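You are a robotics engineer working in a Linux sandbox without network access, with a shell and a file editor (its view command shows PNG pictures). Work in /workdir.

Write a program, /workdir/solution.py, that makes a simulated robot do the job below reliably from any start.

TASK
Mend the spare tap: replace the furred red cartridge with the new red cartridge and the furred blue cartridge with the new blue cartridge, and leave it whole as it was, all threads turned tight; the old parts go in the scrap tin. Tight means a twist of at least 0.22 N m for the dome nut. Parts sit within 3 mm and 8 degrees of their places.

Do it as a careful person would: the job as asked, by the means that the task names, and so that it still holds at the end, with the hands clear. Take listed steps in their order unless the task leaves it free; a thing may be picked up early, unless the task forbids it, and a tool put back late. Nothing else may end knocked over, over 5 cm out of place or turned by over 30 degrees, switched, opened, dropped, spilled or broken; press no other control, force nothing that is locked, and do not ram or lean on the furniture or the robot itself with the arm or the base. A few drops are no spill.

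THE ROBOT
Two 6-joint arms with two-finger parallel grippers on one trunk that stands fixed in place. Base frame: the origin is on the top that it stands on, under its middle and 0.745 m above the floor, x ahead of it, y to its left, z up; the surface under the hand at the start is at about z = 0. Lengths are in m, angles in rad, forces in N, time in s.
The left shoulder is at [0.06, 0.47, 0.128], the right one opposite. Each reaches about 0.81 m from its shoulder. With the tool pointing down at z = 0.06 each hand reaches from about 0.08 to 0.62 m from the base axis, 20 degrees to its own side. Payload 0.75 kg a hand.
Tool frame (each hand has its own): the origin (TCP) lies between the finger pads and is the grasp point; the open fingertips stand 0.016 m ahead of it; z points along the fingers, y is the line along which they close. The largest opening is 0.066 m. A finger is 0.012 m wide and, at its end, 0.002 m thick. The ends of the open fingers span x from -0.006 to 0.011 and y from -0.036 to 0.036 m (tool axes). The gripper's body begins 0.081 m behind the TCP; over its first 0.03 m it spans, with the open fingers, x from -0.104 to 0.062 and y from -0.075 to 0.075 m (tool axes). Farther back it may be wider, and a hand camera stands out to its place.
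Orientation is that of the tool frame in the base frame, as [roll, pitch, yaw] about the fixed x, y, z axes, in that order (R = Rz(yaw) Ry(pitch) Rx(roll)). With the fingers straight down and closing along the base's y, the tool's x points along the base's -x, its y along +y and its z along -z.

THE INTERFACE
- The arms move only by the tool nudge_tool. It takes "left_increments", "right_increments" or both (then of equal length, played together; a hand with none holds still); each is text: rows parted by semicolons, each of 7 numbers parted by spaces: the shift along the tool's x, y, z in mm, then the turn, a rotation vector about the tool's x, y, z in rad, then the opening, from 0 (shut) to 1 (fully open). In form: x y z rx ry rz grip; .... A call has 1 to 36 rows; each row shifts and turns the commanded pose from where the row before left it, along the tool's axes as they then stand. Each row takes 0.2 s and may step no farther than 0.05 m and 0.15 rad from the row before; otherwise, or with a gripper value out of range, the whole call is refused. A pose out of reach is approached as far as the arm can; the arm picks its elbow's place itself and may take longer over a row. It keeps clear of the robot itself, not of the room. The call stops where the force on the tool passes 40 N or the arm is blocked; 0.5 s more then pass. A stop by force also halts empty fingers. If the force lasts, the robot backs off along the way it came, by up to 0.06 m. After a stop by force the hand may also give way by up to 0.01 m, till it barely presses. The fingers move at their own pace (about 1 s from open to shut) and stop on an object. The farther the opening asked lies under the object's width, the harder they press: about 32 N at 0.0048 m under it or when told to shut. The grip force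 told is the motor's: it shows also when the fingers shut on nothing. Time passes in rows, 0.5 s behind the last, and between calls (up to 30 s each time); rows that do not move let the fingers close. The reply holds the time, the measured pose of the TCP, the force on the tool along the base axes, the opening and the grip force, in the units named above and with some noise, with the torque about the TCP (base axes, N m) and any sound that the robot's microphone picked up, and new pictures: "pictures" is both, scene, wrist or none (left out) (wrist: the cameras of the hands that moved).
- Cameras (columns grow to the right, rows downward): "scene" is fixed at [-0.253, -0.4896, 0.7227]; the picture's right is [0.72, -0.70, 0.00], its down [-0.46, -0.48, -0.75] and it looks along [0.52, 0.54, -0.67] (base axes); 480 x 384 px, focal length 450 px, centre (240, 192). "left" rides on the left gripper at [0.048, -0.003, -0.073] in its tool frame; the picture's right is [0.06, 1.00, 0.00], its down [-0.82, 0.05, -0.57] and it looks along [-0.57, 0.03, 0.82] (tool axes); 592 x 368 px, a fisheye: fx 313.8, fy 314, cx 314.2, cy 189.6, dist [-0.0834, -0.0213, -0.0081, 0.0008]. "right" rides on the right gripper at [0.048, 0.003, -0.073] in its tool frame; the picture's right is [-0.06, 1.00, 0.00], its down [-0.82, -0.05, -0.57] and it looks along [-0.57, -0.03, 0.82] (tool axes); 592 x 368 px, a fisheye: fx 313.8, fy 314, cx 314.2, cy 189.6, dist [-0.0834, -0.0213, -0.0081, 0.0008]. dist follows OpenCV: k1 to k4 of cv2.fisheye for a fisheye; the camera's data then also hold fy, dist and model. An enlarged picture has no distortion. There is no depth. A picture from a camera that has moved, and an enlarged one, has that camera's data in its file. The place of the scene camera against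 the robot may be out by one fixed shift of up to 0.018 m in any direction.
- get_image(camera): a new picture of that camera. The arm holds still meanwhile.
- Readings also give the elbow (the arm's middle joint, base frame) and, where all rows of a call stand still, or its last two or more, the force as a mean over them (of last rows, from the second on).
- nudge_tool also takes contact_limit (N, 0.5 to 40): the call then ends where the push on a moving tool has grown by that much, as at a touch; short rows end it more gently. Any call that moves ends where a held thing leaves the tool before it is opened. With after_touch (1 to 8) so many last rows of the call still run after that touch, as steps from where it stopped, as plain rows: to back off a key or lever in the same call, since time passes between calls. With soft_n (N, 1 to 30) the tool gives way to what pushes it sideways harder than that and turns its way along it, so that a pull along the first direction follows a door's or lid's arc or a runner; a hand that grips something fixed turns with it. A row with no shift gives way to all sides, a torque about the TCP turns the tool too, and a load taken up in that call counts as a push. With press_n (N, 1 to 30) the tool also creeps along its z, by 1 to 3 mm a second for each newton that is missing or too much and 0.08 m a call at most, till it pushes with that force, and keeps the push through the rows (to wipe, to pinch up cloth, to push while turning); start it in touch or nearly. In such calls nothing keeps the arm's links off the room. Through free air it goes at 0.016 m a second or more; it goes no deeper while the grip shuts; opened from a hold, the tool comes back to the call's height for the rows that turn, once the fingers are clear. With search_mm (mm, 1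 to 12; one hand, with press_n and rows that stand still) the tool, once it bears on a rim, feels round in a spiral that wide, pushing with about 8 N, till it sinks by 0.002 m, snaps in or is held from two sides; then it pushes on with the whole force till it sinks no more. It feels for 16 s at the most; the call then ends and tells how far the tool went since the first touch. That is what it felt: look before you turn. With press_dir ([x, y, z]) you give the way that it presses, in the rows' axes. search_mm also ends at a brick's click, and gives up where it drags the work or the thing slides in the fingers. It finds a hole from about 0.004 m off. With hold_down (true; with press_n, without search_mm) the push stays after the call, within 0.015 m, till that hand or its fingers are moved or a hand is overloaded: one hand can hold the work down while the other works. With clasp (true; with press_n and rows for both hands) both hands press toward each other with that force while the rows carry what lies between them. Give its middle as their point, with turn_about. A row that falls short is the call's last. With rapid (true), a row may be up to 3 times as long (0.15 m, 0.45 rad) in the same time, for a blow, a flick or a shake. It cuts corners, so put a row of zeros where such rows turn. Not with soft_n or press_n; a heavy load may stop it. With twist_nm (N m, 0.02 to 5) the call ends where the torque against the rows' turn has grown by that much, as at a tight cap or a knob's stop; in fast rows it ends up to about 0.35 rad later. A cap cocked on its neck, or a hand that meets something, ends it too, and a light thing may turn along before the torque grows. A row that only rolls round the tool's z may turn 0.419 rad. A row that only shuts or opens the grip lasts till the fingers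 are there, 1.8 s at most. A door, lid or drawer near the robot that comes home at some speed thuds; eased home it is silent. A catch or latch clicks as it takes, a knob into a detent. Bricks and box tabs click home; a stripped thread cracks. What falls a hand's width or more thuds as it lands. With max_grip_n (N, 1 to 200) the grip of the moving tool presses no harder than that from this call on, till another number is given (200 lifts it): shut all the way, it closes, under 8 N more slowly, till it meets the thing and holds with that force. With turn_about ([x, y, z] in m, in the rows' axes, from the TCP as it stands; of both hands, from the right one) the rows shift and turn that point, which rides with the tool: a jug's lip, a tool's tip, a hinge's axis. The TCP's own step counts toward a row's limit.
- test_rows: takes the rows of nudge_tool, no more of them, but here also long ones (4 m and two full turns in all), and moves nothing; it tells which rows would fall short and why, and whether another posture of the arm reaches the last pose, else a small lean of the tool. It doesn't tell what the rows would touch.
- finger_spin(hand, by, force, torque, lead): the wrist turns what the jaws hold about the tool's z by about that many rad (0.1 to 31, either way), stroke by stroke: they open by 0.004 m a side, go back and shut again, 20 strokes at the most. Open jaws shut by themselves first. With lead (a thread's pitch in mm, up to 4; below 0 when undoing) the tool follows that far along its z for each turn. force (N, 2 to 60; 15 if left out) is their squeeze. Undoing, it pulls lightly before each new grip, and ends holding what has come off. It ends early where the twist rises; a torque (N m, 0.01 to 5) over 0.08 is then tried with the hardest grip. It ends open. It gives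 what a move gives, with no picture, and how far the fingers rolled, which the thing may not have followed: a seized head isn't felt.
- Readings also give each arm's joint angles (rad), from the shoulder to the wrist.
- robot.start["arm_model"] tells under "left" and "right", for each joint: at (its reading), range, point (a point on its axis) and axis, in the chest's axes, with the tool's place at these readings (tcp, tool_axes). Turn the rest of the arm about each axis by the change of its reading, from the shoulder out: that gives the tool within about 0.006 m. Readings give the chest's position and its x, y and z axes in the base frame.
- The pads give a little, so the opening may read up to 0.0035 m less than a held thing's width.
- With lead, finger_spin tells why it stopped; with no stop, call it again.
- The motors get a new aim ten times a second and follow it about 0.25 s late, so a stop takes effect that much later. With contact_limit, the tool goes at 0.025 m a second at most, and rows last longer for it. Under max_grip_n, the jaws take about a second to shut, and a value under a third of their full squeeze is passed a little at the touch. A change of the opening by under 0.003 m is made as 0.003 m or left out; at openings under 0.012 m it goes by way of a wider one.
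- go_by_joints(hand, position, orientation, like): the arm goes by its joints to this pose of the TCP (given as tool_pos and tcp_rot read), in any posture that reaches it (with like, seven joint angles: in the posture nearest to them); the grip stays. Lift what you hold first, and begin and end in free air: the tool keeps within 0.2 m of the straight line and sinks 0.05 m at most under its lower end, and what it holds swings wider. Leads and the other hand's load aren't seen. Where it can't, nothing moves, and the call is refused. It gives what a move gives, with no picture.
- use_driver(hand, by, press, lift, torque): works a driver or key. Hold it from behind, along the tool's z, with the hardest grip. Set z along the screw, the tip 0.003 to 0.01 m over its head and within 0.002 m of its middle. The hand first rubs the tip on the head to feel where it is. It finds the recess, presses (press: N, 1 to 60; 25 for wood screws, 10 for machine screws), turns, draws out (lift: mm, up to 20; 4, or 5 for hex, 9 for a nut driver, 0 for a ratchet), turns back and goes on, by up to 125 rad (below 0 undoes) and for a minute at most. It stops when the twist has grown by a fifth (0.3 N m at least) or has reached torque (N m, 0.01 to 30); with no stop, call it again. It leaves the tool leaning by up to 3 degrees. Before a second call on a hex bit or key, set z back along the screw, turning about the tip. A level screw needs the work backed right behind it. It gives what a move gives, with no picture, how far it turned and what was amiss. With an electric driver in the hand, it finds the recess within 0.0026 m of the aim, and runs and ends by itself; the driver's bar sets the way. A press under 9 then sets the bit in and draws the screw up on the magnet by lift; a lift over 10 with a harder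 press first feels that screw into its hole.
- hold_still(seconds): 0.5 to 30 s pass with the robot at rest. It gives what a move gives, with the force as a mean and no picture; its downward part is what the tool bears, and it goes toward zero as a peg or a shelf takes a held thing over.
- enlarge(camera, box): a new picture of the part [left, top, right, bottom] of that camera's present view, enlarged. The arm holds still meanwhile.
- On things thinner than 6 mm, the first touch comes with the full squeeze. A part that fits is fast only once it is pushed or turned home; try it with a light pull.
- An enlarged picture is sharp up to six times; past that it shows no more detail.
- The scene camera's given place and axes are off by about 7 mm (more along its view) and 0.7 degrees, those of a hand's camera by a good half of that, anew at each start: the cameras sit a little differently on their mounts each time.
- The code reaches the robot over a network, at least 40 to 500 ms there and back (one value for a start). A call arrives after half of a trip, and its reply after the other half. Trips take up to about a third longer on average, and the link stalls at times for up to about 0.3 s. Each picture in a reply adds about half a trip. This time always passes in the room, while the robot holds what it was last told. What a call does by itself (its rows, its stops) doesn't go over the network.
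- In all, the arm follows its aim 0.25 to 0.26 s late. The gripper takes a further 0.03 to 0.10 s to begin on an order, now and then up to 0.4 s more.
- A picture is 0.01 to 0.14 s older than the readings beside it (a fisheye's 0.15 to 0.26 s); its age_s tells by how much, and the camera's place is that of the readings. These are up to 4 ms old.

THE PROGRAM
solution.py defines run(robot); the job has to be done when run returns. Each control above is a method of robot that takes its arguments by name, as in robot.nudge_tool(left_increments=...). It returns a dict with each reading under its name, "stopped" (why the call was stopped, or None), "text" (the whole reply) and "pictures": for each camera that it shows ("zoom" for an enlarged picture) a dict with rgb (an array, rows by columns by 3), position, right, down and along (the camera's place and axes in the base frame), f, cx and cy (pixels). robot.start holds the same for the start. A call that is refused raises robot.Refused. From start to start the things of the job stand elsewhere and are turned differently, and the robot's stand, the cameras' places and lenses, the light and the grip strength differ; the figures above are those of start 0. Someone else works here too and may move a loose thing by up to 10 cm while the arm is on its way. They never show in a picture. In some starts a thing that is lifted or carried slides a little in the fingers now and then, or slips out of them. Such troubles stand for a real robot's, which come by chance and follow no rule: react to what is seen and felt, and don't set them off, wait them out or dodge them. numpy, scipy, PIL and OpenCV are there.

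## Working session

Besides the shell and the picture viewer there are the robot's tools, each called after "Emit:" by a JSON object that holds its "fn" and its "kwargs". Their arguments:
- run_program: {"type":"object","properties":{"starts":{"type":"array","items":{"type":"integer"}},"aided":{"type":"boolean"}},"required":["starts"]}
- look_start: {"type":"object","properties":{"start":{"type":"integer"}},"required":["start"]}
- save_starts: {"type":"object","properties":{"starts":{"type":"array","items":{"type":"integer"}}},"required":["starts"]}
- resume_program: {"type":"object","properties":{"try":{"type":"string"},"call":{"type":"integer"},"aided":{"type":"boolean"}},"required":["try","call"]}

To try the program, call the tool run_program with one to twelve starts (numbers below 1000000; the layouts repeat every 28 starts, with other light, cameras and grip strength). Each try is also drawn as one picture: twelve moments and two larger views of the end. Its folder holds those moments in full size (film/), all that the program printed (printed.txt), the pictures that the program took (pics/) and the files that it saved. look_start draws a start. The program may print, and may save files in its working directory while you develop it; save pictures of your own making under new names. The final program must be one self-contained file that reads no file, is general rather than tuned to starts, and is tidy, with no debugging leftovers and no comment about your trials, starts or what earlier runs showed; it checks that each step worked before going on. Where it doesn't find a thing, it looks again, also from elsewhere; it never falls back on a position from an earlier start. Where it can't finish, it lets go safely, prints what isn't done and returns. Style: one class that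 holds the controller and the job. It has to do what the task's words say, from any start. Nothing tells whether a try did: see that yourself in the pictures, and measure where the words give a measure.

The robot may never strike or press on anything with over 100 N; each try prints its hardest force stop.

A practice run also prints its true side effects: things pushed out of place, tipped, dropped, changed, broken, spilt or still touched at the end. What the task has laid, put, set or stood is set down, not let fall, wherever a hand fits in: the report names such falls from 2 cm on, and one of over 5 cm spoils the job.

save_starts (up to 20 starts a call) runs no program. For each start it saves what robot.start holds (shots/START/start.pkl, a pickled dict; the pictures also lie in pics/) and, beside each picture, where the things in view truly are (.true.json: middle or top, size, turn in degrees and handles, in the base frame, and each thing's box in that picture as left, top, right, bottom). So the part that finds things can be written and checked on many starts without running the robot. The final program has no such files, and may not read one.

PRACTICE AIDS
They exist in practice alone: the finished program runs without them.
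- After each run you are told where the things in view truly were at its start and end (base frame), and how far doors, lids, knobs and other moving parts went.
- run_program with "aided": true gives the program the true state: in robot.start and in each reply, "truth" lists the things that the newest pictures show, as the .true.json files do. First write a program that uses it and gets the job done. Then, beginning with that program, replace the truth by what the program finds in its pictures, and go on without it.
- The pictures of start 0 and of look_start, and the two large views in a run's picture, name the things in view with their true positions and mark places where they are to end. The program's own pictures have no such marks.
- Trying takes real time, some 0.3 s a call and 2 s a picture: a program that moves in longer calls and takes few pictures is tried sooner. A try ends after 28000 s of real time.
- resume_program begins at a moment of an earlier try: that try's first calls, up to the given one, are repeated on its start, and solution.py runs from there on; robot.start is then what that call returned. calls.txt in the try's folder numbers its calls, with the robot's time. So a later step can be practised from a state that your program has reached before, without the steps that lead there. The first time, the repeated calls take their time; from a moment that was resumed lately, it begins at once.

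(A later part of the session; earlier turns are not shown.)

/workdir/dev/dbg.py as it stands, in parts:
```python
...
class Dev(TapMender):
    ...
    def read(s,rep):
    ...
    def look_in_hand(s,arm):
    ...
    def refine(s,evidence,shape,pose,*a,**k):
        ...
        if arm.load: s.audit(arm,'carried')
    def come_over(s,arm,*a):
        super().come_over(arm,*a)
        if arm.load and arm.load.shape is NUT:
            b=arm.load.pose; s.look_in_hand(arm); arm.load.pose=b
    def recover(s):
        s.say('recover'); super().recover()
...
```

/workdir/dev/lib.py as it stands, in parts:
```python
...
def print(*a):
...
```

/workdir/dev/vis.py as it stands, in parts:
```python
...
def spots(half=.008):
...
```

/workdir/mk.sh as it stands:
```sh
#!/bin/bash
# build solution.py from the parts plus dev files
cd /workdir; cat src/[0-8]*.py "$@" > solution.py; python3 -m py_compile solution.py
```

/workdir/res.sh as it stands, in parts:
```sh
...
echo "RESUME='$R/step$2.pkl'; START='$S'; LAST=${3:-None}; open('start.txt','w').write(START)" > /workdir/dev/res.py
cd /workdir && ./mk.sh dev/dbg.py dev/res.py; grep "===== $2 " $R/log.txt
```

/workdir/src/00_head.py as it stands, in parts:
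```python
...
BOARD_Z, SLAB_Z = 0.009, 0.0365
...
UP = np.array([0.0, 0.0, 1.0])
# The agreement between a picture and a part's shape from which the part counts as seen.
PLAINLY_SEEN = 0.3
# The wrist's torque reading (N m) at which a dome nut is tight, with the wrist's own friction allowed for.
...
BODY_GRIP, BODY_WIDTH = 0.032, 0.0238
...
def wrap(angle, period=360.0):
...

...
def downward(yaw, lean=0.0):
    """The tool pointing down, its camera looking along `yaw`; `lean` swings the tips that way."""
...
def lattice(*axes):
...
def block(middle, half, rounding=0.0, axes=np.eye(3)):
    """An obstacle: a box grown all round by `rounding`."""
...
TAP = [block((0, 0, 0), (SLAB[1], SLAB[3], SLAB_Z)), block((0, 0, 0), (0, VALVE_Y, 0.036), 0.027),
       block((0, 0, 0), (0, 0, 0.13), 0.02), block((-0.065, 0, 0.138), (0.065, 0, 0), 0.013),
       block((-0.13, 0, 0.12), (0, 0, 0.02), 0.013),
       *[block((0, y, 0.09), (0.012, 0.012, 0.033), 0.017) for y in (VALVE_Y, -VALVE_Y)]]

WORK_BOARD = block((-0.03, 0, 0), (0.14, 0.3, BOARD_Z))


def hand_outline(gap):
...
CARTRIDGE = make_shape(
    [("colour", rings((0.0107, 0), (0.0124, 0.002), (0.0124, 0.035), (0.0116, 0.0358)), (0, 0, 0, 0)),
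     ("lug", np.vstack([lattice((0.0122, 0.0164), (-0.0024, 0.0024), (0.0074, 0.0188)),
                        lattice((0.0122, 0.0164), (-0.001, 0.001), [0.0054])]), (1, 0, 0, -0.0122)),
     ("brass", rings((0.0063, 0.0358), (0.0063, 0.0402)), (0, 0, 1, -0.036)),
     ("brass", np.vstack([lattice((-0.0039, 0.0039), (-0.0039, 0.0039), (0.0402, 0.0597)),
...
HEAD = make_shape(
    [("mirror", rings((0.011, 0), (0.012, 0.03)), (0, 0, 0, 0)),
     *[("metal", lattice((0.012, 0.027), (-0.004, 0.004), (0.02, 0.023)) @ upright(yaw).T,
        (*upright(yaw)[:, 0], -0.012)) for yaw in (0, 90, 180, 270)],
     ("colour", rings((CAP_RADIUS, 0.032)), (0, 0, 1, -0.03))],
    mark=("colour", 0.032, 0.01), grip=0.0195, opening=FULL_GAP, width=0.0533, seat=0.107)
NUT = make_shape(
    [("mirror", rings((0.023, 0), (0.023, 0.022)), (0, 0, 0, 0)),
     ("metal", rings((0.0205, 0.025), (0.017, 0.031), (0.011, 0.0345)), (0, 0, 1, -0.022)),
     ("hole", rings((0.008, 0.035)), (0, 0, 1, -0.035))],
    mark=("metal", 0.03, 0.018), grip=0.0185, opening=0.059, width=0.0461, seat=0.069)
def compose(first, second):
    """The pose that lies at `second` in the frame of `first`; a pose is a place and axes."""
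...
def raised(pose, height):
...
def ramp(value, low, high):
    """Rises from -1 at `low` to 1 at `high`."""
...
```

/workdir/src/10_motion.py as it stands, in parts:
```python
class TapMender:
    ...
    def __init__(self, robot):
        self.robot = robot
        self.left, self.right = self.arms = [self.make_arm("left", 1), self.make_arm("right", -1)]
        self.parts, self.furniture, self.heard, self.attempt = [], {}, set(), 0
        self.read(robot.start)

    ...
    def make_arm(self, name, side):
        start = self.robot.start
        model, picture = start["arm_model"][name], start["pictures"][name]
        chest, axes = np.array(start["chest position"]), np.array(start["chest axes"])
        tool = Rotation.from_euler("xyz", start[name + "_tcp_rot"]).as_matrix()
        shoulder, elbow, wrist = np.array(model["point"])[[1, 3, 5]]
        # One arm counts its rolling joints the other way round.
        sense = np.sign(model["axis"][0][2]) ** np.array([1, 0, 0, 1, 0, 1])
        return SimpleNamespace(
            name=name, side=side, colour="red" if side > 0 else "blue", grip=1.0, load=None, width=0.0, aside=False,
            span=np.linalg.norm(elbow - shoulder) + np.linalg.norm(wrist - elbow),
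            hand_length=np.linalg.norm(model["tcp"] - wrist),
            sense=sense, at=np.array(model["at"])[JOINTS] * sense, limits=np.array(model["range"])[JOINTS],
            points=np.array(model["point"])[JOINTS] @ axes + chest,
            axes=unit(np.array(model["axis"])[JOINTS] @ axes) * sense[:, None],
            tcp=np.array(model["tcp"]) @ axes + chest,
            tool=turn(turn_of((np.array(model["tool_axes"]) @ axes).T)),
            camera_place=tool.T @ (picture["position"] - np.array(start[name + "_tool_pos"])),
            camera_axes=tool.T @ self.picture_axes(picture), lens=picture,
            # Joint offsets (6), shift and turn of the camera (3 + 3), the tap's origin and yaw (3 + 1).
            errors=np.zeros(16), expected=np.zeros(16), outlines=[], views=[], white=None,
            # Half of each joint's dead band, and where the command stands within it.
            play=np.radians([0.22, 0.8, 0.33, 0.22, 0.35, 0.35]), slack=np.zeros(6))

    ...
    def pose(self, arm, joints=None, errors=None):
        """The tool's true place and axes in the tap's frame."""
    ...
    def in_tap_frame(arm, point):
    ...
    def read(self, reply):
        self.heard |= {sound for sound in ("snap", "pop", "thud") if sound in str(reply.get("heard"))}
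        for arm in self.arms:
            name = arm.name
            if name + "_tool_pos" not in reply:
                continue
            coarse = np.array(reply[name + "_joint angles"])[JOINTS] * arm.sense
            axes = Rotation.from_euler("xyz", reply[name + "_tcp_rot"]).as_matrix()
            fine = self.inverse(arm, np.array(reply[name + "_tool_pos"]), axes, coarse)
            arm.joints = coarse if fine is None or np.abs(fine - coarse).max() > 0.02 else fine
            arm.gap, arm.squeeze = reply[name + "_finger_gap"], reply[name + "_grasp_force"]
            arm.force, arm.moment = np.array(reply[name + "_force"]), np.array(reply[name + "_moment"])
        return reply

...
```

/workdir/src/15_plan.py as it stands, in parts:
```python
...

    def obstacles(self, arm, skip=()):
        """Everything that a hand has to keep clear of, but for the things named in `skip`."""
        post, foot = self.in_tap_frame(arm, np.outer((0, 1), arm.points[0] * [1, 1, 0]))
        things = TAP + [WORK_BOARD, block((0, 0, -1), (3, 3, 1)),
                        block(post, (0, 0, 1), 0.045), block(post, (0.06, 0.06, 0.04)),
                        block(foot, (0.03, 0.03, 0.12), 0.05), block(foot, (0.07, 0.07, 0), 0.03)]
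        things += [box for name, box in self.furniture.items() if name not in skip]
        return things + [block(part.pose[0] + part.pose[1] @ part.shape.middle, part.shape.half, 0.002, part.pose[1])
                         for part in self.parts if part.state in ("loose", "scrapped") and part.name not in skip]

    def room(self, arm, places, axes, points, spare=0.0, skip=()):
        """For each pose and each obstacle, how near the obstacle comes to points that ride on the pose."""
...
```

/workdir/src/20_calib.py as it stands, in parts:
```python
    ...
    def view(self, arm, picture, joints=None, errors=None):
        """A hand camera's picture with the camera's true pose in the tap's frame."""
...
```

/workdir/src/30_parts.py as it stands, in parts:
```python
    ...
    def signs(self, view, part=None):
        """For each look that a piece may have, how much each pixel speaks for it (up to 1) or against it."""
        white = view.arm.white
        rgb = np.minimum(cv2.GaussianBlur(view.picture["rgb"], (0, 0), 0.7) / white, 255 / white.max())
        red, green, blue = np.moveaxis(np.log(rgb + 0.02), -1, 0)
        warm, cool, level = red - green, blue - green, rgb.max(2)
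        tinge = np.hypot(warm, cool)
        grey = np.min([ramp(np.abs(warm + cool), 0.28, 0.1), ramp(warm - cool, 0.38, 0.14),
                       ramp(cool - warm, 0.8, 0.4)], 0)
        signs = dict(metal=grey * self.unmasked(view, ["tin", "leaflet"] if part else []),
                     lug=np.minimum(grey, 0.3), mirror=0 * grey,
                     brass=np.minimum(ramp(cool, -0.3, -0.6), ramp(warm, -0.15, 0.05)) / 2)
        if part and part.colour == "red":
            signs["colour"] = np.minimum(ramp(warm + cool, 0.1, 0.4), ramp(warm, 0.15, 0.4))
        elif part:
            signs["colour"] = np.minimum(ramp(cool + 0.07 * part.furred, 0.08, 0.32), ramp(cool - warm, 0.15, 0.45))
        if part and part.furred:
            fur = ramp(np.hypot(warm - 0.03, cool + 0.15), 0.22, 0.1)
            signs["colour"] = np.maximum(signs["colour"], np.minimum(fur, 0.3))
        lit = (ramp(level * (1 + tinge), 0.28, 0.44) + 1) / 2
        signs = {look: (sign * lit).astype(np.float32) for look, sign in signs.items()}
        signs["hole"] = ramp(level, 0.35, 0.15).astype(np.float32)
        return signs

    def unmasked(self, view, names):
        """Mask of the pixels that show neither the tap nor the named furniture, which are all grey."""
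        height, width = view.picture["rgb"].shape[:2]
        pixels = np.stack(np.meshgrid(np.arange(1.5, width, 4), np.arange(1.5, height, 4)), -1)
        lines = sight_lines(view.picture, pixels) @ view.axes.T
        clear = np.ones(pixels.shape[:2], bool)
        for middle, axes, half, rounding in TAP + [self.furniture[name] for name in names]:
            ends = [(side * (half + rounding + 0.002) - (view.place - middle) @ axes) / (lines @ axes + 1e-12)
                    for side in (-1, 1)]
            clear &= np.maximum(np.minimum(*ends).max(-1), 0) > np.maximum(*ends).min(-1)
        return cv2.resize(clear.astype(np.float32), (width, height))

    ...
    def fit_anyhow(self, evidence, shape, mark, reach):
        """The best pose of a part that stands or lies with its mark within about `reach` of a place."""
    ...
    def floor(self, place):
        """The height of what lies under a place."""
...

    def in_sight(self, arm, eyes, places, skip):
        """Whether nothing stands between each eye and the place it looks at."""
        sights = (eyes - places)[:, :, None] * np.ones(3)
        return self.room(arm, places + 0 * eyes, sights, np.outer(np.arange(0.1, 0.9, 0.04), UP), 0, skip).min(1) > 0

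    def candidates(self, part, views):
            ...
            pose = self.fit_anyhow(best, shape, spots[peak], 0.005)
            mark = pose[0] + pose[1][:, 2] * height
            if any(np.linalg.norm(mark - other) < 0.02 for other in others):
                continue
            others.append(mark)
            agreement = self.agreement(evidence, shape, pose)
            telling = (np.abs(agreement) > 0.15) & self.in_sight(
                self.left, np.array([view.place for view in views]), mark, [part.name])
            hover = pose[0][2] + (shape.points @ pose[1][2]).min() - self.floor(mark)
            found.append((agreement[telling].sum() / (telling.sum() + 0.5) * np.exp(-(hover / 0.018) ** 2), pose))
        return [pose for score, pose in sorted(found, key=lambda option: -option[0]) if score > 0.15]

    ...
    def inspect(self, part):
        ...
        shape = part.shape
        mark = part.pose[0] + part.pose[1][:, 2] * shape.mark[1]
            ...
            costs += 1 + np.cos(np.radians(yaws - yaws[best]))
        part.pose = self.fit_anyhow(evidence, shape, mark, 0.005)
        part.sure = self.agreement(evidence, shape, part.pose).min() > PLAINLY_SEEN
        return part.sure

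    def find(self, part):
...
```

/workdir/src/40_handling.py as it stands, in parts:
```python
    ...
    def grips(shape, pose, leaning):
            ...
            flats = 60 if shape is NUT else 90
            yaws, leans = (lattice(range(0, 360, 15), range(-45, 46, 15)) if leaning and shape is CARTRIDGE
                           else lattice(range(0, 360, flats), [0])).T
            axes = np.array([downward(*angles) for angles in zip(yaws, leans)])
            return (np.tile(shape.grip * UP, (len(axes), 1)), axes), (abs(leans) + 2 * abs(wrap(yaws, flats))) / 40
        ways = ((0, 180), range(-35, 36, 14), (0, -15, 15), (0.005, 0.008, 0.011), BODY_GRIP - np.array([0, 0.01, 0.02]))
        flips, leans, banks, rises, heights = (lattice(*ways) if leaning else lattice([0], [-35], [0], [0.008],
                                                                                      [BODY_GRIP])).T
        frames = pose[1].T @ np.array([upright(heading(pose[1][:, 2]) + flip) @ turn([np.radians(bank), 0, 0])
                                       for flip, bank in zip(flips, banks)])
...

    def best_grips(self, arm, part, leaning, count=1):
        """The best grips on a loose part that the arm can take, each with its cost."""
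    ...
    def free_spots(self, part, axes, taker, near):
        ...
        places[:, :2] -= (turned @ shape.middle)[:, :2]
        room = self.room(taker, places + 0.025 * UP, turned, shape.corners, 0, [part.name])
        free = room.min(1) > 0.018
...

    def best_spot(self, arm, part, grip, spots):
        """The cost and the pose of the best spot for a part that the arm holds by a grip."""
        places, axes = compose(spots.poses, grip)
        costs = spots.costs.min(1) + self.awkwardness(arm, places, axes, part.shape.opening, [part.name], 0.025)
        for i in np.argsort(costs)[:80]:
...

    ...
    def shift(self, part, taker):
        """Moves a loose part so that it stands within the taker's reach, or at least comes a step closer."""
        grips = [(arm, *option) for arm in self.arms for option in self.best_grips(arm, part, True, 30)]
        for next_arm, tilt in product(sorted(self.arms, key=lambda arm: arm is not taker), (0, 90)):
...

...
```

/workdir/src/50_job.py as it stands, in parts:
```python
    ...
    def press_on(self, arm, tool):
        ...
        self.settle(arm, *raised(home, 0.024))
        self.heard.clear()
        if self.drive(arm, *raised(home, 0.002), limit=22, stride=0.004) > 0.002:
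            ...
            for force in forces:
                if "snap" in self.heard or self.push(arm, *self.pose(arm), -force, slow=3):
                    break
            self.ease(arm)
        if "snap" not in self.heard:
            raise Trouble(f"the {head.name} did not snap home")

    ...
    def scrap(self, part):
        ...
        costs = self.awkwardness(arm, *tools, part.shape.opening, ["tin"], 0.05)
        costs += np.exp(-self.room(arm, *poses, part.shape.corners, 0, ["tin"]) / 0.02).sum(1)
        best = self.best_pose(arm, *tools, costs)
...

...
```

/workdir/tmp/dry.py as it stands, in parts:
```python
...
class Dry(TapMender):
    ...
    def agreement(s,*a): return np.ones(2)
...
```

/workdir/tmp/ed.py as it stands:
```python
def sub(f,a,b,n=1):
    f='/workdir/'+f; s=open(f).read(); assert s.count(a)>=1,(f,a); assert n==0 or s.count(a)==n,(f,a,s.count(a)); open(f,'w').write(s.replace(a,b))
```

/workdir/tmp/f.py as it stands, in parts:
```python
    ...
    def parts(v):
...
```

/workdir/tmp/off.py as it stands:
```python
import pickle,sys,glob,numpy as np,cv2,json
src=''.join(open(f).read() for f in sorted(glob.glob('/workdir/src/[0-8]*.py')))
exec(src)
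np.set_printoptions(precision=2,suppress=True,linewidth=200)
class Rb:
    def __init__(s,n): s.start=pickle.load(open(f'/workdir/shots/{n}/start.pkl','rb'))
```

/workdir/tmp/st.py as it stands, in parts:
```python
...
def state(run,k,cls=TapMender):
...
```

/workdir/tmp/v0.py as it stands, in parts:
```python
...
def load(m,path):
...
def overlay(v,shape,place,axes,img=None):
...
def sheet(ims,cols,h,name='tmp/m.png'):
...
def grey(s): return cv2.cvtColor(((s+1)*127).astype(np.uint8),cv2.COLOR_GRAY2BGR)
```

```bash
cd /workdir && for k in "take.*tap head" "hand.*tap head" "take.*new red" "take.*new blue" "take.*furred" "insp.*furred" "insp.*new" "hand.*furred" "hand.*new"; do echo "$k: $(grep -h "seen $k" runs/02[6-9]*/log.txt | sed 's/.*agree//' | tr -d '[],' | tr ' ' '\n' | grep . | sort -n | head -12| tr '\n' ' ')"; done; grep -h "AUDIT" runs/029*/log.txt | cut -c1-150
```

```text
take.*tap head: 0.49 0.55 0.55 0.56 0.62 0.63 0.63 0.64 0.64 0.67 0.68 0.69 
hand.*tap head: 0.24 0.27 0.28 0.28 0.3 0.3 0.31 0.31 0.31 0.33 0.35 0.35 
take.*new red: 0.65 0.71 0.72 0.74 0.75 0.76 0.76 0.76 0.76 0.76 0.77 0.77 
take.*new blue: 0.55 0.63 0.65 0.66 0.67 0.68 0.69 0.69 0.7 0.71 0.78 0.79 
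take.*furred: 0.36 0.47 0.48 0.51 0.53 0.53 0.53 0.54 0.54 0.54 0.56 
insp.*furred: 0.35 0.38 0.41 0.5 
insp.*new: 0.52 0.6 0.61 0.61 0.61 0.64 0.64 0.64 0.65 0.65 0.65 0.66 
hand.*furred: 0.24 0.26 0.26 0.26 0.27 0.29 0.3 0.31 0.31 0.32 0.33 0.33 
hand.*new: 0.27 0.3 0.44 0.47 0.47 0.48 0.48 0.48 0.49 0.51 0.52 0.52 
[343 t=611]   AUDIT carried hot dome nut [ 3.5 -0.6 -0.3] tilt 1 1 gap 0.0468
[522 t=923]   AUDIT carried new blue cartridge [2.  0.3 2.8] tilt 102 91 gap 0.0238
[92 t=187]   AUDIT carried new red cartridge [-1.2  1.5  3.5] tilt 1 1 gap 0.007
[219 t=432]   AUDIT carried hot dome nut [ 0.8  1.2 -3.6] tilt 1 1 gap 0.0461
[755 t=1344]   AUDIT carried furred blue cartridge [-4.2 -1.6 -1.5] tilt 1 0 gap 0.007
[760 t=1348]   AUDIT carried furred blue cartridge [-3.5 -2.7 -1.2] tilt 1 0 gap 0.007
[151 t=299]   AUDIT carried hot tap head [ 1.8 -2.9 -3.7] tilt 4 1 gap 0.0527
[283 t=568]   AUDIT carried furred red cartridge [ 2.2 -0.5  2.8] tilt 1 0 gap 0.0069
[359 t=704]   AUDIT carried hot dome nut [ 3.8 -0.8 -0.7] tilt 0 0 gap 0.046
```

```bash
cd /workdir && cat > tmp/n5.py <<'E'
exec(open('/workdir/tmp/st.py').read())
m=state('029_start30',10); part=m.parts[6]
L=[]
for f in sorted(glob.glob('runs/02[6-9]*/v*.pkl')):
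    d=pickle.load(open(f,'rb'))
    if 'furred blue' not in d['name'] or 'hand' in f: continue
    v=load(m,f); v.arm.white=v.white; sg=m.signs(v,part); a=m.agreement([(v,sg)],CARTRIDGE,v.pose)[0]
    L.append((a,f,overlay(v,CARTRIDGE,*v.pose),grey(sg['colour'])))
L.sort(key=lambda x:x[0]); print([(round(a,2),f[5:]) for a,f,*_ in L])
sheet([i for l in L[:6] for i in l[2:]],4,330)
E
python3 tmp/n5.py
```

```text
[(np.float64(0.35), '029_start34/v23_insp.pkl'), (np.float64(0.36), '029_start34/v21_take.pkl'), (np.float64(0.38), '029_start34/v24_insp.pkl'), (np.float64(0.41), '029_start38/v27_insp.pkl'), (np.float64(0.47), '029_start38/v25_take.pkl'), (np.float64(0.48), '029_start34/v25_take.pkl'), (np.float64(0.5), '029_start38/v28_insp.pkl'), (np.float64(0.51), '027_start3/v15_take.pkl'), (np.float64(0.53), '029_start38/v29_take.pkl'), (np.float64(0.53), '027_start1/v17_take.pkl'), (np.float64(0.53), '026_start8/v06_take.pkl'), (np.float64(0.54), '029_start35/v17_take.pkl'), (np.float64(0.54), '029_start33/v17_take.pkl'), (np.float64(0.54), '029_start28/v25_take.pkl'), (np.float64(0.56), '027_start4/v20_take.pkl')]
```

View /workdir/tmp/m.png

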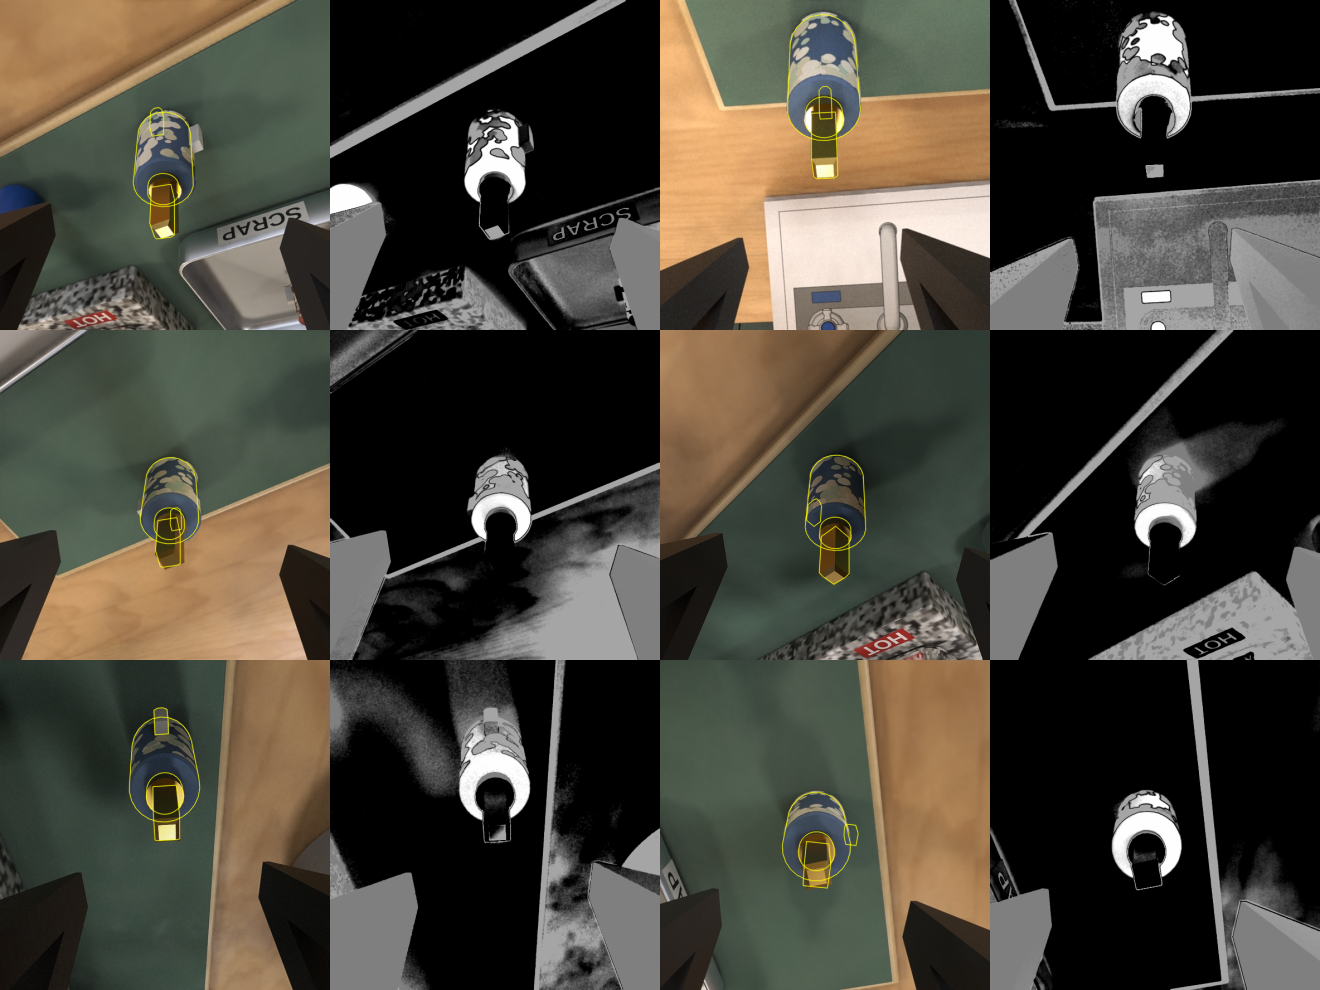

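```bash
cd /workdir && cat > tmp/e1.py <<'E'
exec(open('/workdir/tmp/ed.py').read())
sub('src/00_head.py','PLAINLY_SEEN = 0.3','PLAINLY_SEEN = 0.25')
sub('src/00_head.py','expected=np.zeros(16), outlines=[], views=[]','expected=np.zeros(16), views=[]')
sub('src/15_plan.py','''    def obstacles(self, arm, skip=()):
        """Everything that a hand has to keep clear of, but for the things named in `skip`."""
        post, foot = self.in_tap_frame(arm, np.outer((0, 1), arm.points[0] * [1, 1, 0]))
        things = TAP + [WORK_BOARD, block((0, 0, -1), (3, 3, 1)),
                        block(post, (0, 0, 1), 0.045), block(post, (0.06, 0.06, 0.04)),
                        block(foot, (0.03, 0.03, 0.12), 0.05), block(foot, (0.07, 0.07, 0), 0.03)]
        things += [box for name, box in self.furniture.items() if name not in skip]
        return things + [block(part.pose[0] + part.pose[1] @ part.shape.middle, part.shape.half, 0.002, part.pose[1])
                         for part in self.parts if part.state in ("loose", "scrapped") and part.name not in skip]
''','''    def fixtures(self, arm, skip=()):
        """The tap, the furniture that is not named in `skip`, and what the robot stands on."""
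        things = TAP + [box for name, box in self.furniture.items() if name not in skip]
        post = self.in_tap_frame(arm, np.zeros(3))
        things += [block(post, (0, 0, 1), 0.045), block(post, (0.06, 0.06, 0.04))]
        for foot in (self.in_tap_frame(arm, each.points[0] * [1, 1, 0]) for each in self.arms):
            things += [block(foot, (0.03, 0.03, 0.12), 0.05), block(foot, (0.07, 0.07, 0), 0.035)]
        return things

    def obstacles(self, arm, skip=()):
        """Everything that a hand has to keep clear of, but for the things named in `skip`."""
        return self.fixtures(arm, skip) + [WORK_BOARD, TABLE] + [
            block(part.pose[0] + part.pose[1] @ part.shape.middle, part.shape.half, 0.002, part.pose[1])
            for part in self.parts if part.state in ("loose", "scrapped") and part.name not in skip]
''')
sub('src/00_head.py','''
WORK_BOARD = block((-0.03, 0, 0), (0.14, 0.3, BOARD_Z))
''','''WORK_BOARD, TABLE = block((-0.03, 0, 0), (0.14, 0.3, BOARD_Z)), block((0, 0, -1), (3, 3, 1))
''')
sub('src/30_parts.py','''        tinge = np.hypot(warm, cool)
        grey = np.min([ramp(np.abs(warm + cool), 0.28, 0.1), ramp(warm - cool, 0.38, 0.14),
                       ramp(cool - warm, 0.8, 0.4)], 0)
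        signs = dict(metal=grey * self.unmasked(view, ["tin", "leaflet"] if part else []),
                     lug=np.minimum(grey, 0.3), mirror=0 * grey,
''','''        untinted = np.minimum(ramp(np.abs(warm + cool), 0.28, 0.1), ramp(cool - warm, 0.8, 0.4))
        grey, chrome = (np.minimum(untinted, ramp(warm - cool, *span)) for span in ((0.38, 0.14), (0.42, 0.24)))
        signs = dict(metal=chrome * self.unmasked(view) if part else grey * self.unmasked(view, self.furniture),
                     lug=np.minimum(grey, 0.3),
''')
sub('src/30_parts.py','ramp(level * (1 + tinge), 0.28, 0.44)','ramp(level * (1 + np.hypot(warm, cool)), 0.28, 0.44)')
sub('src/30_parts.py','''    def unmasked(self, view, names):
        """Mask of the pixels that show neither the tap nor the named furniture, which are all grey."""''','''    def unmasked(self, view, skip=()):
        """Mask of the pixels that show none of the fixtures, which are all grey."""''')
sub('src/30_parts.py','''        clear = np.ones(pixels.shape[:2], bool)
        for middle, axes, half, rounding in TAP + [self.furniture[name] for name in names]:''','''        clear, table = np.ones(pixels.shape[:2], bool), view.place[2] / np.maximum(-lines[..., 2], 1e-3)
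        for middle, axes, half, rounding in self.fixtures(view.arm, skip):''')
sub('src/30_parts.py','> np.maximum(*ends).min(-1)','> np.minimum(np.maximum(*ends).min(-1), table)')
sub('src/30_parts.py','''    def in_sight(self''','''    def hover(self, shape, pose):
        """How far a part's lowest point is above what lies under both its ends."""
        ends = pose[0] + np.outer((0, 2 * shape.middle[2]), pose[1][:, 2])
        return pose[0][2] + (shape.points @ pose[1][2]).min() - min(map(self.floor, ends))

    def in_sight(self''')
sub('src/30_parts.py','''            hover = pose[0][2] + (shape.points @ pose[1][2]).min() - self.floor(mark)
            found.append((agreement[telling].sum() / (telling.sum() + 0.5) * np.exp(-(hover / 0.018) ** 2), pose))''','''            grounded = np.exp(-(self.hover(shape, pose) / 0.018) ** 2)
            found.append((grounded * agreement[telling].sum() / (telling.sum() + 0.5), pose))''')
sub('src/30_parts.py','''        part.pose = self.fit_anyhow(evidence, shape, mark, 0.005)
        part.sure = self.agreement(evidence, shape, part.pose).min() > PLAINLY_SEEN
''','''        pose = self.fit_anyhow(evidence, shape, mark, 0.005)
        part.sure = self.agreement(evidence, shape, pose).min() > PLAINLY_SEEN
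        part.pose = raised(pose, max(-self.hover(shape, pose), 0))
''')
sub('src/40_handling.py','''        ways = ((0, 180), range(-35, 36, 14), (0, -15, 15), (0.005, 0.008, 0.011), BODY_GRIP - np.array([0, 0.01, 0.02]))
        flips, leans, banks, rises, heights = (lattice(*ways) if leaning else lattice([0], [-35], [0], [0.008],
                                                                                      [BODY_GRIP])).T
''','''        ways = lattice((0, 180), range(-35, 36, 14), (0, -15, 15), (0.005, 0.008, 0.011), (BODY_GRIP, 0.022, 0.012))
        flips, leans, banks, rises, heights = (ways if leaning else np.array([[0, -35, 0, 0.011, BODY_GRIP]])).T
''')
sub('src/40_handling.py','''        places, axes = compose(spots.poses, grip)
''','''        places, axes = raised(compose(spots.poses, grip), 0.005)
''')
sub('src/40_handling.py','self.best_grips(arm, part, True, 30)','self.best_grips(arm, part, True, 100)')
sub('src/10_motion.py','''        self.heard |= {sound for sound in ("snap", "pop", "thud") if sound in str(reply.get("heard"))}
''','''        self.snapped |= "snap" in str(reply.get("heard"))
''')
sub('src/00_head.py','self.parts, self.furniture, self.heard, self.attempt = [], {}, set(), 0','self.parts, self.furniture, self.snapped, self.attempt = [], {}, False, 0')
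sub('src/50_job.py','self.heard.clear()','self.snapped = False')
sub('src/50_job.py','if "snap" in self.heard or','if self.snapped or')
sub('src/50_job.py','if "snap" not in self.heard:','if not self.snapped:')
sub('dev/dbg.py','''    def come_over(s,arm,*a):
        super().come_over(arm,*a)
        if arm.load and arm.load.shape is NUT:
            b=arm.load.pose; s.look_in_hand(arm); arm.load.pose=b
''','')
E
python3 tmp/e1.py; git -C /workdir status 2>/dev/null | head -2; grep -n "post, foot\|foot" src/15_plan.py
```

```text
6:        post, foot = self.in_tap_frame(arm, np.outer((0, 1), arm.points[0] * [1, 1, 0]))
9:                        block(foot, (0.03, 0.03, 0.12), 0.05), block(foot, (0.07, 0.07, 0), 0.03)]Traceback (most recent call last):
  File "/workdir/tmp/e1.py", line 3, in <module>
    sub('src/00_head.py','expected=np.zeros(16), outlines=[], views=[]','expected=np.zeros(16), views=[]')
    ~~~^^^^^^^^^^^^^^^^^^^^^^^^^^^^^^^^^^^^^^^^^^^^^^^^^^^^^^^^^^^^^^^^^^^^^^^^^^^^^^^^^^^^^^^^^^^^^^^^^^^
  File "<string>", line 2, in sub
AssertionError: ('/workdir/src/00_head.py', 'expected=np.zeros(16), outlines=[], views=[]')
```

```bash
cd /workdir && cat > tmp/ed.py <<'E'
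import glob as _g
def sub(f,old,new,n=1):
    fs=[x for x in ['/workdir/'+f.replace('/workdir/','')]+sorted(_g.glob('/workdir/src/*.py')) if old in open(x).read()]
    if not fs: print('NOT FOUND:',f,old[:80]); return
    s=open(fs[0]).read()
    if s.count(old)!=n: print('COUNT',s.count(old),fs[0],old[:80]); return
    open(fs[0],'w').write(s.replace(old,new))
E
sed -i 's/block(foot, (0.07, 0.07, 0), 0.035)/block(foot, (0.07, 0.07, 0), 0.03)/' tmp/e1.py; python3 tmp/e1.py; python3 tmp/s1.py | grep -A3 "^tilt 90"; cat >> tmp/s1.py <<'E'
E
cat > tmp/n6.py <<'E'
exec(open('/workdir/tmp/st.py').read())
out=[]
for f in sorted(glob.glob('runs/02[89]*/v*.pkl')):
    d=pickle.load(open(f,'rb'))
    if not ('nut' in d['name'] or 'head' in d['name']) or 'hand' in f: continue
    run=f.split('/')[1]; m=state(run,5); part=next(p for p in m.parts if p.name==d['name'])
    v=load(m,f); sg=m.signs(v,part); ev=[(v,sg)]
    p=m.refine(ev,part.shape,v.pose,(.003,.003,0),(0,0,.08*(part.shape is HEAD)))
    print(f[5:],d['name'],m.agreement(ev,part.shape,p),np.round((p[0]-v.pose[0])*1000,1))
E
python3 tmp/n6.py
```

```text
NOT FOUND: src/00_head.py PLAINLY_SEEN = 0.3
tilt 90 left spots 0
tilt 90 right spots 0
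    1.33 [ 142.6 -165.4   17.8] yaw=3.1 z=[  7.    0.4 -56.9] 0 inf
    1.42 [ 142.6 -165.4   17.8] yaw=3.1 z=[ 20.5   1.1 -53.5] 0 inf
    1.48 [ 142.6 -165.4   20.8] yaw=-176.9 z=[  7.    0.4 -56.9] 0 inf
028_start34/v10_take.pkl hot dome nut [0.58] [0. 0. 0.]
028_start34/v11_take.pkl hot dome nut [0.74] [-0.   0.1  0. ]
028_start34/v12_take.pkl hot tap head [0.79] [-0.   0.1  0. ]
029_start28/v10_take.pkl hot dome nut [0.6] [-0.4 -0.8  0. ]
029_start28/v12_take.pkl hot tap head [0.72] [-0.  -0.1  0. ]
029_start28/v29_take.pkl cold dome nut [0.78] [-0.2 -0.2  0. ]
029_start28/v31_take.pkl cold tap head [0.78] [-0.1  0.   0. ]
029_start30/v10_take.pkl hot dome nut [0.41] [-0.5  0.3  0. ]
029_start30/v11_insp.pkl hot dome nut [0.48] [-0.3  0.1  0. ]
029_start30/v12_insp.pkl hot dome nut [0.74] [0.  0.2 0. ]
029_start30/v13_insp.pkl hot dome nut [0.15] [-6.6  3.6  0. ]
029_start30/v14_insp.pkl hot dome nut [-0.14] [0.8 7.4 0. ]
029_start33/v10_take.pkl hot dome nut [0.65] [0.1 0.5 0. ]
029_start33/v12_take.pkl hot tap head [0.71] [-0. -0.  0.]
029_start33/v21_take.pkl cold dome nut [0.64] [ 0.1 -0.   0. ]
029_start33/v23_take.pkl cold tap head [0.74] [ 0.  -0.1  0. ]
029_start34/v10_take.pkl hot dome nut [0.58] [0.4 0.3 0. ]
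029_start34/v12_take.pkl hot tap head [0.79] [-0.3 -0.   0. ]
029_start34/v29_take.pkl cold dome nut [0.77] [0. 0. 0.]
029_start34/v31_take.pkl cold tap head [0.7] [-0. -0.  0.]
029_start35/v10_take.pkl hot dome nut [0.6] [0.4 0.3 0. ]
029_start35/v12_take.pkl hot tap head [0.74] [-0.2 -0.   0. ]
029_start35/v21_take.pkl cold dome nut [0.65] [-0.2 -0.1  0. ]
029_start35/v23_take.pkl cold tap head [0.75] [ 0.  -0.1  0. ]
029_start38/v10_take.pkl hot dome nut [0.67] [-0.1  0.   0. ]
029_start38/v12_take.pkl hot tap head [0.72] [-0.2 -0.7  0. ]
029_start38/v33_take.pkl cold dome nut [0.65] [-0.1 -0.   0. ]
029_start38/v35_take.pkl cold tap head [0.68] [-0.1 -0.1  0. ]
029_start43/v10_take.pkl hot dome nut [0.48] [ 0.1 -0.1  0. ]
029_start43/v12_take.pkl hot tap head [0.58] [-0.1  0.   0. ]
```

```bash
cd /workdir && cat > tmp/e2.py <<'E'
exec(open('/workdir/tmp/ed.py').read())
sub('src/15_plan.py','self.fixtures(arm, skip) + [WORK_BOARD, TABLE] + [','self.fixtures(arm, skip) + ([] if "floor" in skip else [WORK_BOARD, TABLE]) + [')
sub('src/40_handling.py','room = self.room(taker, places + 0.025 * UP, turned, shape.corners, 0, [part.name])','room = self.room(taker, places, turned, shape.corners, 0, [part.name, "floor"])')
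sub('src/50_job.py','part.shape.corners, 0, ["tin"])','part.shape.corners, 0, ["tin", "floor"])')
E
python3 tmp/e2.py; grep -n "PLAINLY_SEEN =" src/*.py; python3 tmp/s1.py | grep -A3 "^tilt"; (OMP_NUM_THREADS=1 python3 tmp/dry.py "range(0,28,2)" 1 0.25 > tmp/dryA.txt 2>&1 &  OMP_NUM_THREADS=1 python3 tmp/dry.py "range(1,28,2)" 1 0.25 > tmp/dryB.txt 2>&1; wait); cat tmp/dryA.txt tmp/dryB.txt | cut -c1-250
```

```text
src/00_head.py:41:PLAINLY_SEEN = 0.25
tilt 0 left spots 379
tilt 0 right spots 999
    1.33 [ 142.6 -165.4   17.8] yaw=3.1 z=[  7.    0.4 -56.9] 0 inf
    1.42 [ 142.6 -165.4   17.8] yaw=3.1 z=[ 20.5   1.1 -53.5] 0 inf
    1.48 [ 142.6 -165.4   20.8] yaw=-176.9 z=[  7.    0.4 -56.9] 0 inf
--
tilt 90 left spots 159
tilt 90 right spots 568
    1.33 [ 142.6 -165.4   17.8] yaw=3.1 z=[  7.    0.4 -56.9] 431 2.146063994808162
    1.42 [ 142.6 -165.4   17.8] yaw=3.1 z=[ 20.5   1.1 -53.5] 372 2.132910467085096
    1.48 [ 142.6 -165.4   20.8] yaw=-176.9 z=[  7.    0.4 -56.9] 503 2.069755040630773
0 1 ok [ 0.26 -0.05] takes 10 23s []
Stopped because the furred blue cartridge cannot be picked up where it is. Not done: scrapping the furred blue cartridge, fitting the new blue cartridge, fitting the cold dome nut, fitting the cold tap head.
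2 1 FAILED [0.26 0.  ] takes 5 18s ['scrap: the furred blue cartridge cannot be picked up where it is', 'scrap: the furred blue cartridge cannot be picked up where it is', 'scrap: the furred blue cartridge cannot be picked up where it is']
      MOVED new red cartridge [-119  167    9] yaw=-96 z=[ 0  0 57]
      MOVED furred blue cartridge [-149  -16    9] yaw=-121 z=[ 0  0 57]
4 1 ok [0.36 0.  ] takes 10 20s []
6 1 ok [ 0.36 -0.05] takes 10 20s []
8 1 ok [ 0.36 -0.05] takes 8 12s []
10 1 ok [0.26 0.  ] takes 10 19s []
12 1 ok [0.31 0.  ] takes 8 11s []
14 1 ok [0.26 0.  ] takes 8 13s []
16 1 ok [0.36 0.  ] takes 8 10s []
18 1 ok [0.31 0.  ] takes 8 12s []
Stopped because the cold tap head cannot be picked up where it is. Not done: fitting the cold tap head.
20 1 FAILED [ 0.26 -0.05] takes 10 30s ['put_on: the cold tap head cannot be picked up where it is', 'put_on: the cold tap head cannot be picked up where it is', 'put_on: the cold tap head cannot be picked up where it is']
7]
      MOVED new blue cartridge [ 101 -247    9] yaw=166 z=[ 0  0 57]
      MOVED cold dome nut [ 107 -258    9] yaw=-76 z=[ 0  0 57]
      MOVED cold tap head [-184 -150    0] yaw=-133 z=[ 0  0 57]
22 1 ok [0.36 0.  ] takes 9 12s []
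24 1 ok [ 0.26 -0.05] takes 10 21s []
26 1 ok [ 0.36 -0.05] takes 9 13s []
1 1 ok [ 0.36 -0.05] takes 8 11s []
3 1 ok [0.31 0.  ] takes 8 14s []
5 1 ok [ 0.36 -0.05] takes 8 11s []
Stopped because the cold tap head cannot be picked up where it is. Not done: fitting the cold tap head.
7 1 FAILED [0.36 0.  ] takes 8 22s ['put_on: the cold tap head cannot be picked up where it is', 'put_on: the cold tap head cannot be picked up where it is', 'put_on: the cold tap head cannot be picked up where it is']
      MOVED hot dome nut [ 63 381   0] yaw=160 z=[ 0  0 57]
      MOVED new blue cartridge [  63 -212    9] yaw=-121 z=[ 0  0 57]
      MOVED cold tap head [-175 -203    0] yaw=131 z=[ 0  0 57]
9 1 ok [0.31 0.  ] takes 10 21s []
11 1 ok [0.31 0.  ] takes 8 10s []
13 1 ok [0.26 0.  ] takes 9 13s []
15 1 ok [ 0.31 -0.05] takes 10 19s []
17 1 ok [0.26 0.  ] takes 8 13s []
Stopped because the hot tap head cannot be picked up where it is. Not done: fitting the hot tap head, fetching the new blue cartridge, taking off the cold tap head, taking off the cold dome nut, taking off the furred blue cartridge, scrapping the fur
19 1 FAILED [ 0.36 -0.05] takes 4 8s ['put_on: the hot tap head cannot be picked up where it is', 'put_on: the hot tap head cannot be picked up where it is', 'put_on: the hot tap head cannot be picked up where it is']
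      MOVED new red cartridge [-87  74   9] yaw=-61 z=[ 0  0 57]
      MOVED hot tap head [-155  301    0] yaw=-13 z=[ 0  0 57]
21 1 ok [ 0.26 -0.05] takes 8 12s []
23 1 ok [0.31 0.  ] takes 10 21s []
25 1 ok [0.31 0.  ] takes 9 13s []
27 1 ok [0.31 0.  ] takes 8 12s []
```

```bash
cd /workdir && cat > tmp/e3.py <<'E'
exec(open('/workdir/tmp/ed.py').read())
sub('src/40_handling.py','''            yaws, leans = (lattice(range(0, 360, 15), range(-45, 46, 15)) if leaning and shape is CARTRIDGE
                           else lattice(range(0, 360, flats), [0])).T
            axes = np.array([downward(*angles) for angles in zip(yaws, leans)])
            return (np.tile(shape.grip * UP, (len(axes), 1)), axes), (abs(leans) + 2 * abs(wrap(yaws, flats))) / 40
''','''            if not leaning:
                ways = lattice(range(0, 360, flats), [0], [0])
            elif shape is CARTRIDGE:
                ways = lattice(range(0, 360, 15), range(-45, 46, 15), [0])
            else:
                ways = lattice(range(0, 360, flats), range(-30, 31, 15), (0, 0.004, 0.008))
            yaws, leans, rises = ways.T
            grips = np.outer(shape.grip + rises, UP), np.array([downward(*angles) for angles in zip(yaws, leans)])
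            return grips, (abs(leans) + 2 * abs(wrap(yaws, flats))) / 40 + 100 * rises
''')
E
python3 tmp/e3.py; for n in 20 7 19; do OMP_NUM_THREADS=1 python3 tmp/dry.py "[$n]" 1 0.25 | tail -6 | cut -c1-200; done; tail -22 runs/029_start38/log.txt | cut -c1-220
```

```text
take right cold dome nut [ 107 -258   28] yaw=-16 z=[  0   0 -57]
MOVED cold tap head [-184 -150    0] yaw=-133 z=[ 0  0 57]
take right cold tap head [-184 -150   28] yaw=47 z=[  0   0 -57]
put right cold tap head [-140 -180    9] yaw=-163 z=[ 0  0 57]
take right cold tap head [-140 -180   29] yaw=17 z=[  0   0 -57]
20 1 ok [ 0.26 -0.05] takes 12 25s []
take right cold dome nut [  85 -345   19] yaw=-90 z=[  0   0 -57]
MOVED cold tap head [-175 -203    0] yaw=131 z=[ 0  0 57]
take right cold tap head [-175 -203   28] yaw=41 z=[  0   0 -57]
put right cold tap head [-140 -225    9] yaw=-139 z=[ 0  0 57]
take right cold tap head [-140 -225   29] yaw=131 z=[  0   0 -57]
7 1 ok [0.36 0.  ] takes 10 16s []
put left furred blue cartridge [-35 213  13] yaw=-45 z=[ 0  0 57]
take right new blue cartridge [  64 -269   68] yaw=113 z=[  0   0 -57]
take right cold dome nut [ -73 -345   19] yaw=-90 z=[  0   0 -57]
MOVED cold tap head [ -96 -174    9] yaw=-137 z=[ 0  0 57]
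take right cold tap head [ -96 -174   29] yaw=133 z=[  0   0 -57]
19 1 ok [ 0.36 -0.05] takes 12 23s []
[901 t=1604]   shut     r p=[-142.2 -224.9   29.8] e=[  -0.6    0.1 -150. ] F=[ 1.6  6.5 -0.1] Mz=-0.02 gap=53.8 gf=28.8
[905 t=1614]   audit carried cold tap head [-1.6  1.1  1.1] tilt 0 1 gap 0.0538
[907 t=1615]   tap moved [-1.  -0.8] 0.01
[909 t=1616]   in hand [-0.3 -0.  20.8] yaw=180.0 z=[ -0.    0.  -57.3] -> [-0.3  0.  20.6] yaw=180.0 z=[ -0.   -0.  -57.3]
[909 t=1616]   seen hand 36 cold tap head mid [  2.4 -91.2 160.2] [  2.3 -91.4 144.2] yaw=-0.0 z=[ 0.5  0.8 57.3] agree [0.31]
        T cold tap head [  3. -91. 159.] yaw -180.0 tilt 0
[919 t=1630]   settle 9 calls miss 0.67
[927 t=1642]   drive [  0.1 -90.6 153.2] to [ -0.3 -90.  142.6] 0:150.6(0.5,5) 0:148.5(1.1,4) 0:146.1(0.6,4) 0:143.8(0.4,3) 0:143.0(0.2,5) 0:143.1(0.1,-2) 2:142.2(0.5,9)
[927 t=1642]   short -0.4 r p=[  0.2 -89.7 142.1] e=[ 0.1  0.3 -0.2] F=[0.5 0.1 7.3] Mz=0.0 gap=53.8 gf=29.4
[948 t=1672]   drive [  4.7 -89.2 178.9] to [  4.6 -90.  156.5] 0:175.8(1.9,1) 0:169.9(0.6,3) 0:168.0(1.7,12) 0:166.2(1.4,15) 0:165.9(2.5,19) 2:165.4(1.6,14) 4:165.4(1.5,17) 6:164.3(1.6,20) 8:161.9(0.8,19) 8:160.5(0.6,20
[948 t=1672]   short 0.1 r p=[  3.6 -90.6 156.7] e=[ 0.2 -0.1  0. ] F=[ 1.4  4.3 12.1] Mz=-0.02 gap=0.0 gf=22.1
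[949 t=1674]   press -4 r p=[  3.5 -90.5 156.7] e=[ 0.3 -0.1  0. ] F=[ 1.3  3.5 13.5] Mz=0.02 gap=0.0 gf=22.9
[950 t=1675]   press -8 r p=[  3.5 -90.6 156.5] e=[ 0.4 -0.2  0. ] F=[ 6.9 14.4 22. ] Mz=-0.01 gap=0.0 gf=22.4
[951 t=1677]   press -12 r p=[  3.4 -90.3 156.2] e=[ 0.6 -0.2  0. ] F=[ 4.3 10.5 23.2] Mz=-0.07 gap=0.0 gf=22.6
[952 t=1678]   press -16 r p=[  3.4 -90.4 156. ] e=[ 0.6 -0.2 -0. ] F=[ 7.4 13.2 31.2] Mz=-0.05 gap=0.0 gf=22.5
        | call 953 stopped in row 4 (right hand): the force on the tool passed its limit  None
[953 t=1679]   press -20 r p=[  3.2 -90.2 156.1] e=[ 0.8 -0.1 -0. ] F=[-1.7 -2.1 -0.7] Mz=-0.01 gap=0.0 gf=0.0
[955 t=1682]   press -12 r p=[  3.2 -90.3 156. ] e=[ 0.7 -0.1 -0. ] F=[ 2.2  3.8 20.6] Mz=0.0 gap=0.0 gf=0.1
        | call 956 heard: snap stopped in row 4 (right hand): the force on the tool passed its limit  'snap'
[956 t=1683]   press -28 r p=[  3.  -90.5 155.7] e=[ 0.7 -0.1 -0. ] F=[-1.8 -1.4 -0.5] Mz=-0.04 gap=0.0 gf=0.0
[960 t=1687] recover
[965 t=1693] recover
```

```bash
cd /workdir && ./mk.sh dev/dbg.py && python3 -c "import ast;ast.parse(open('solution.py').read())" && grep -n "^RESUME" solution.py
```

```text
1701:RESUME=None; LAST=None; START=None
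```

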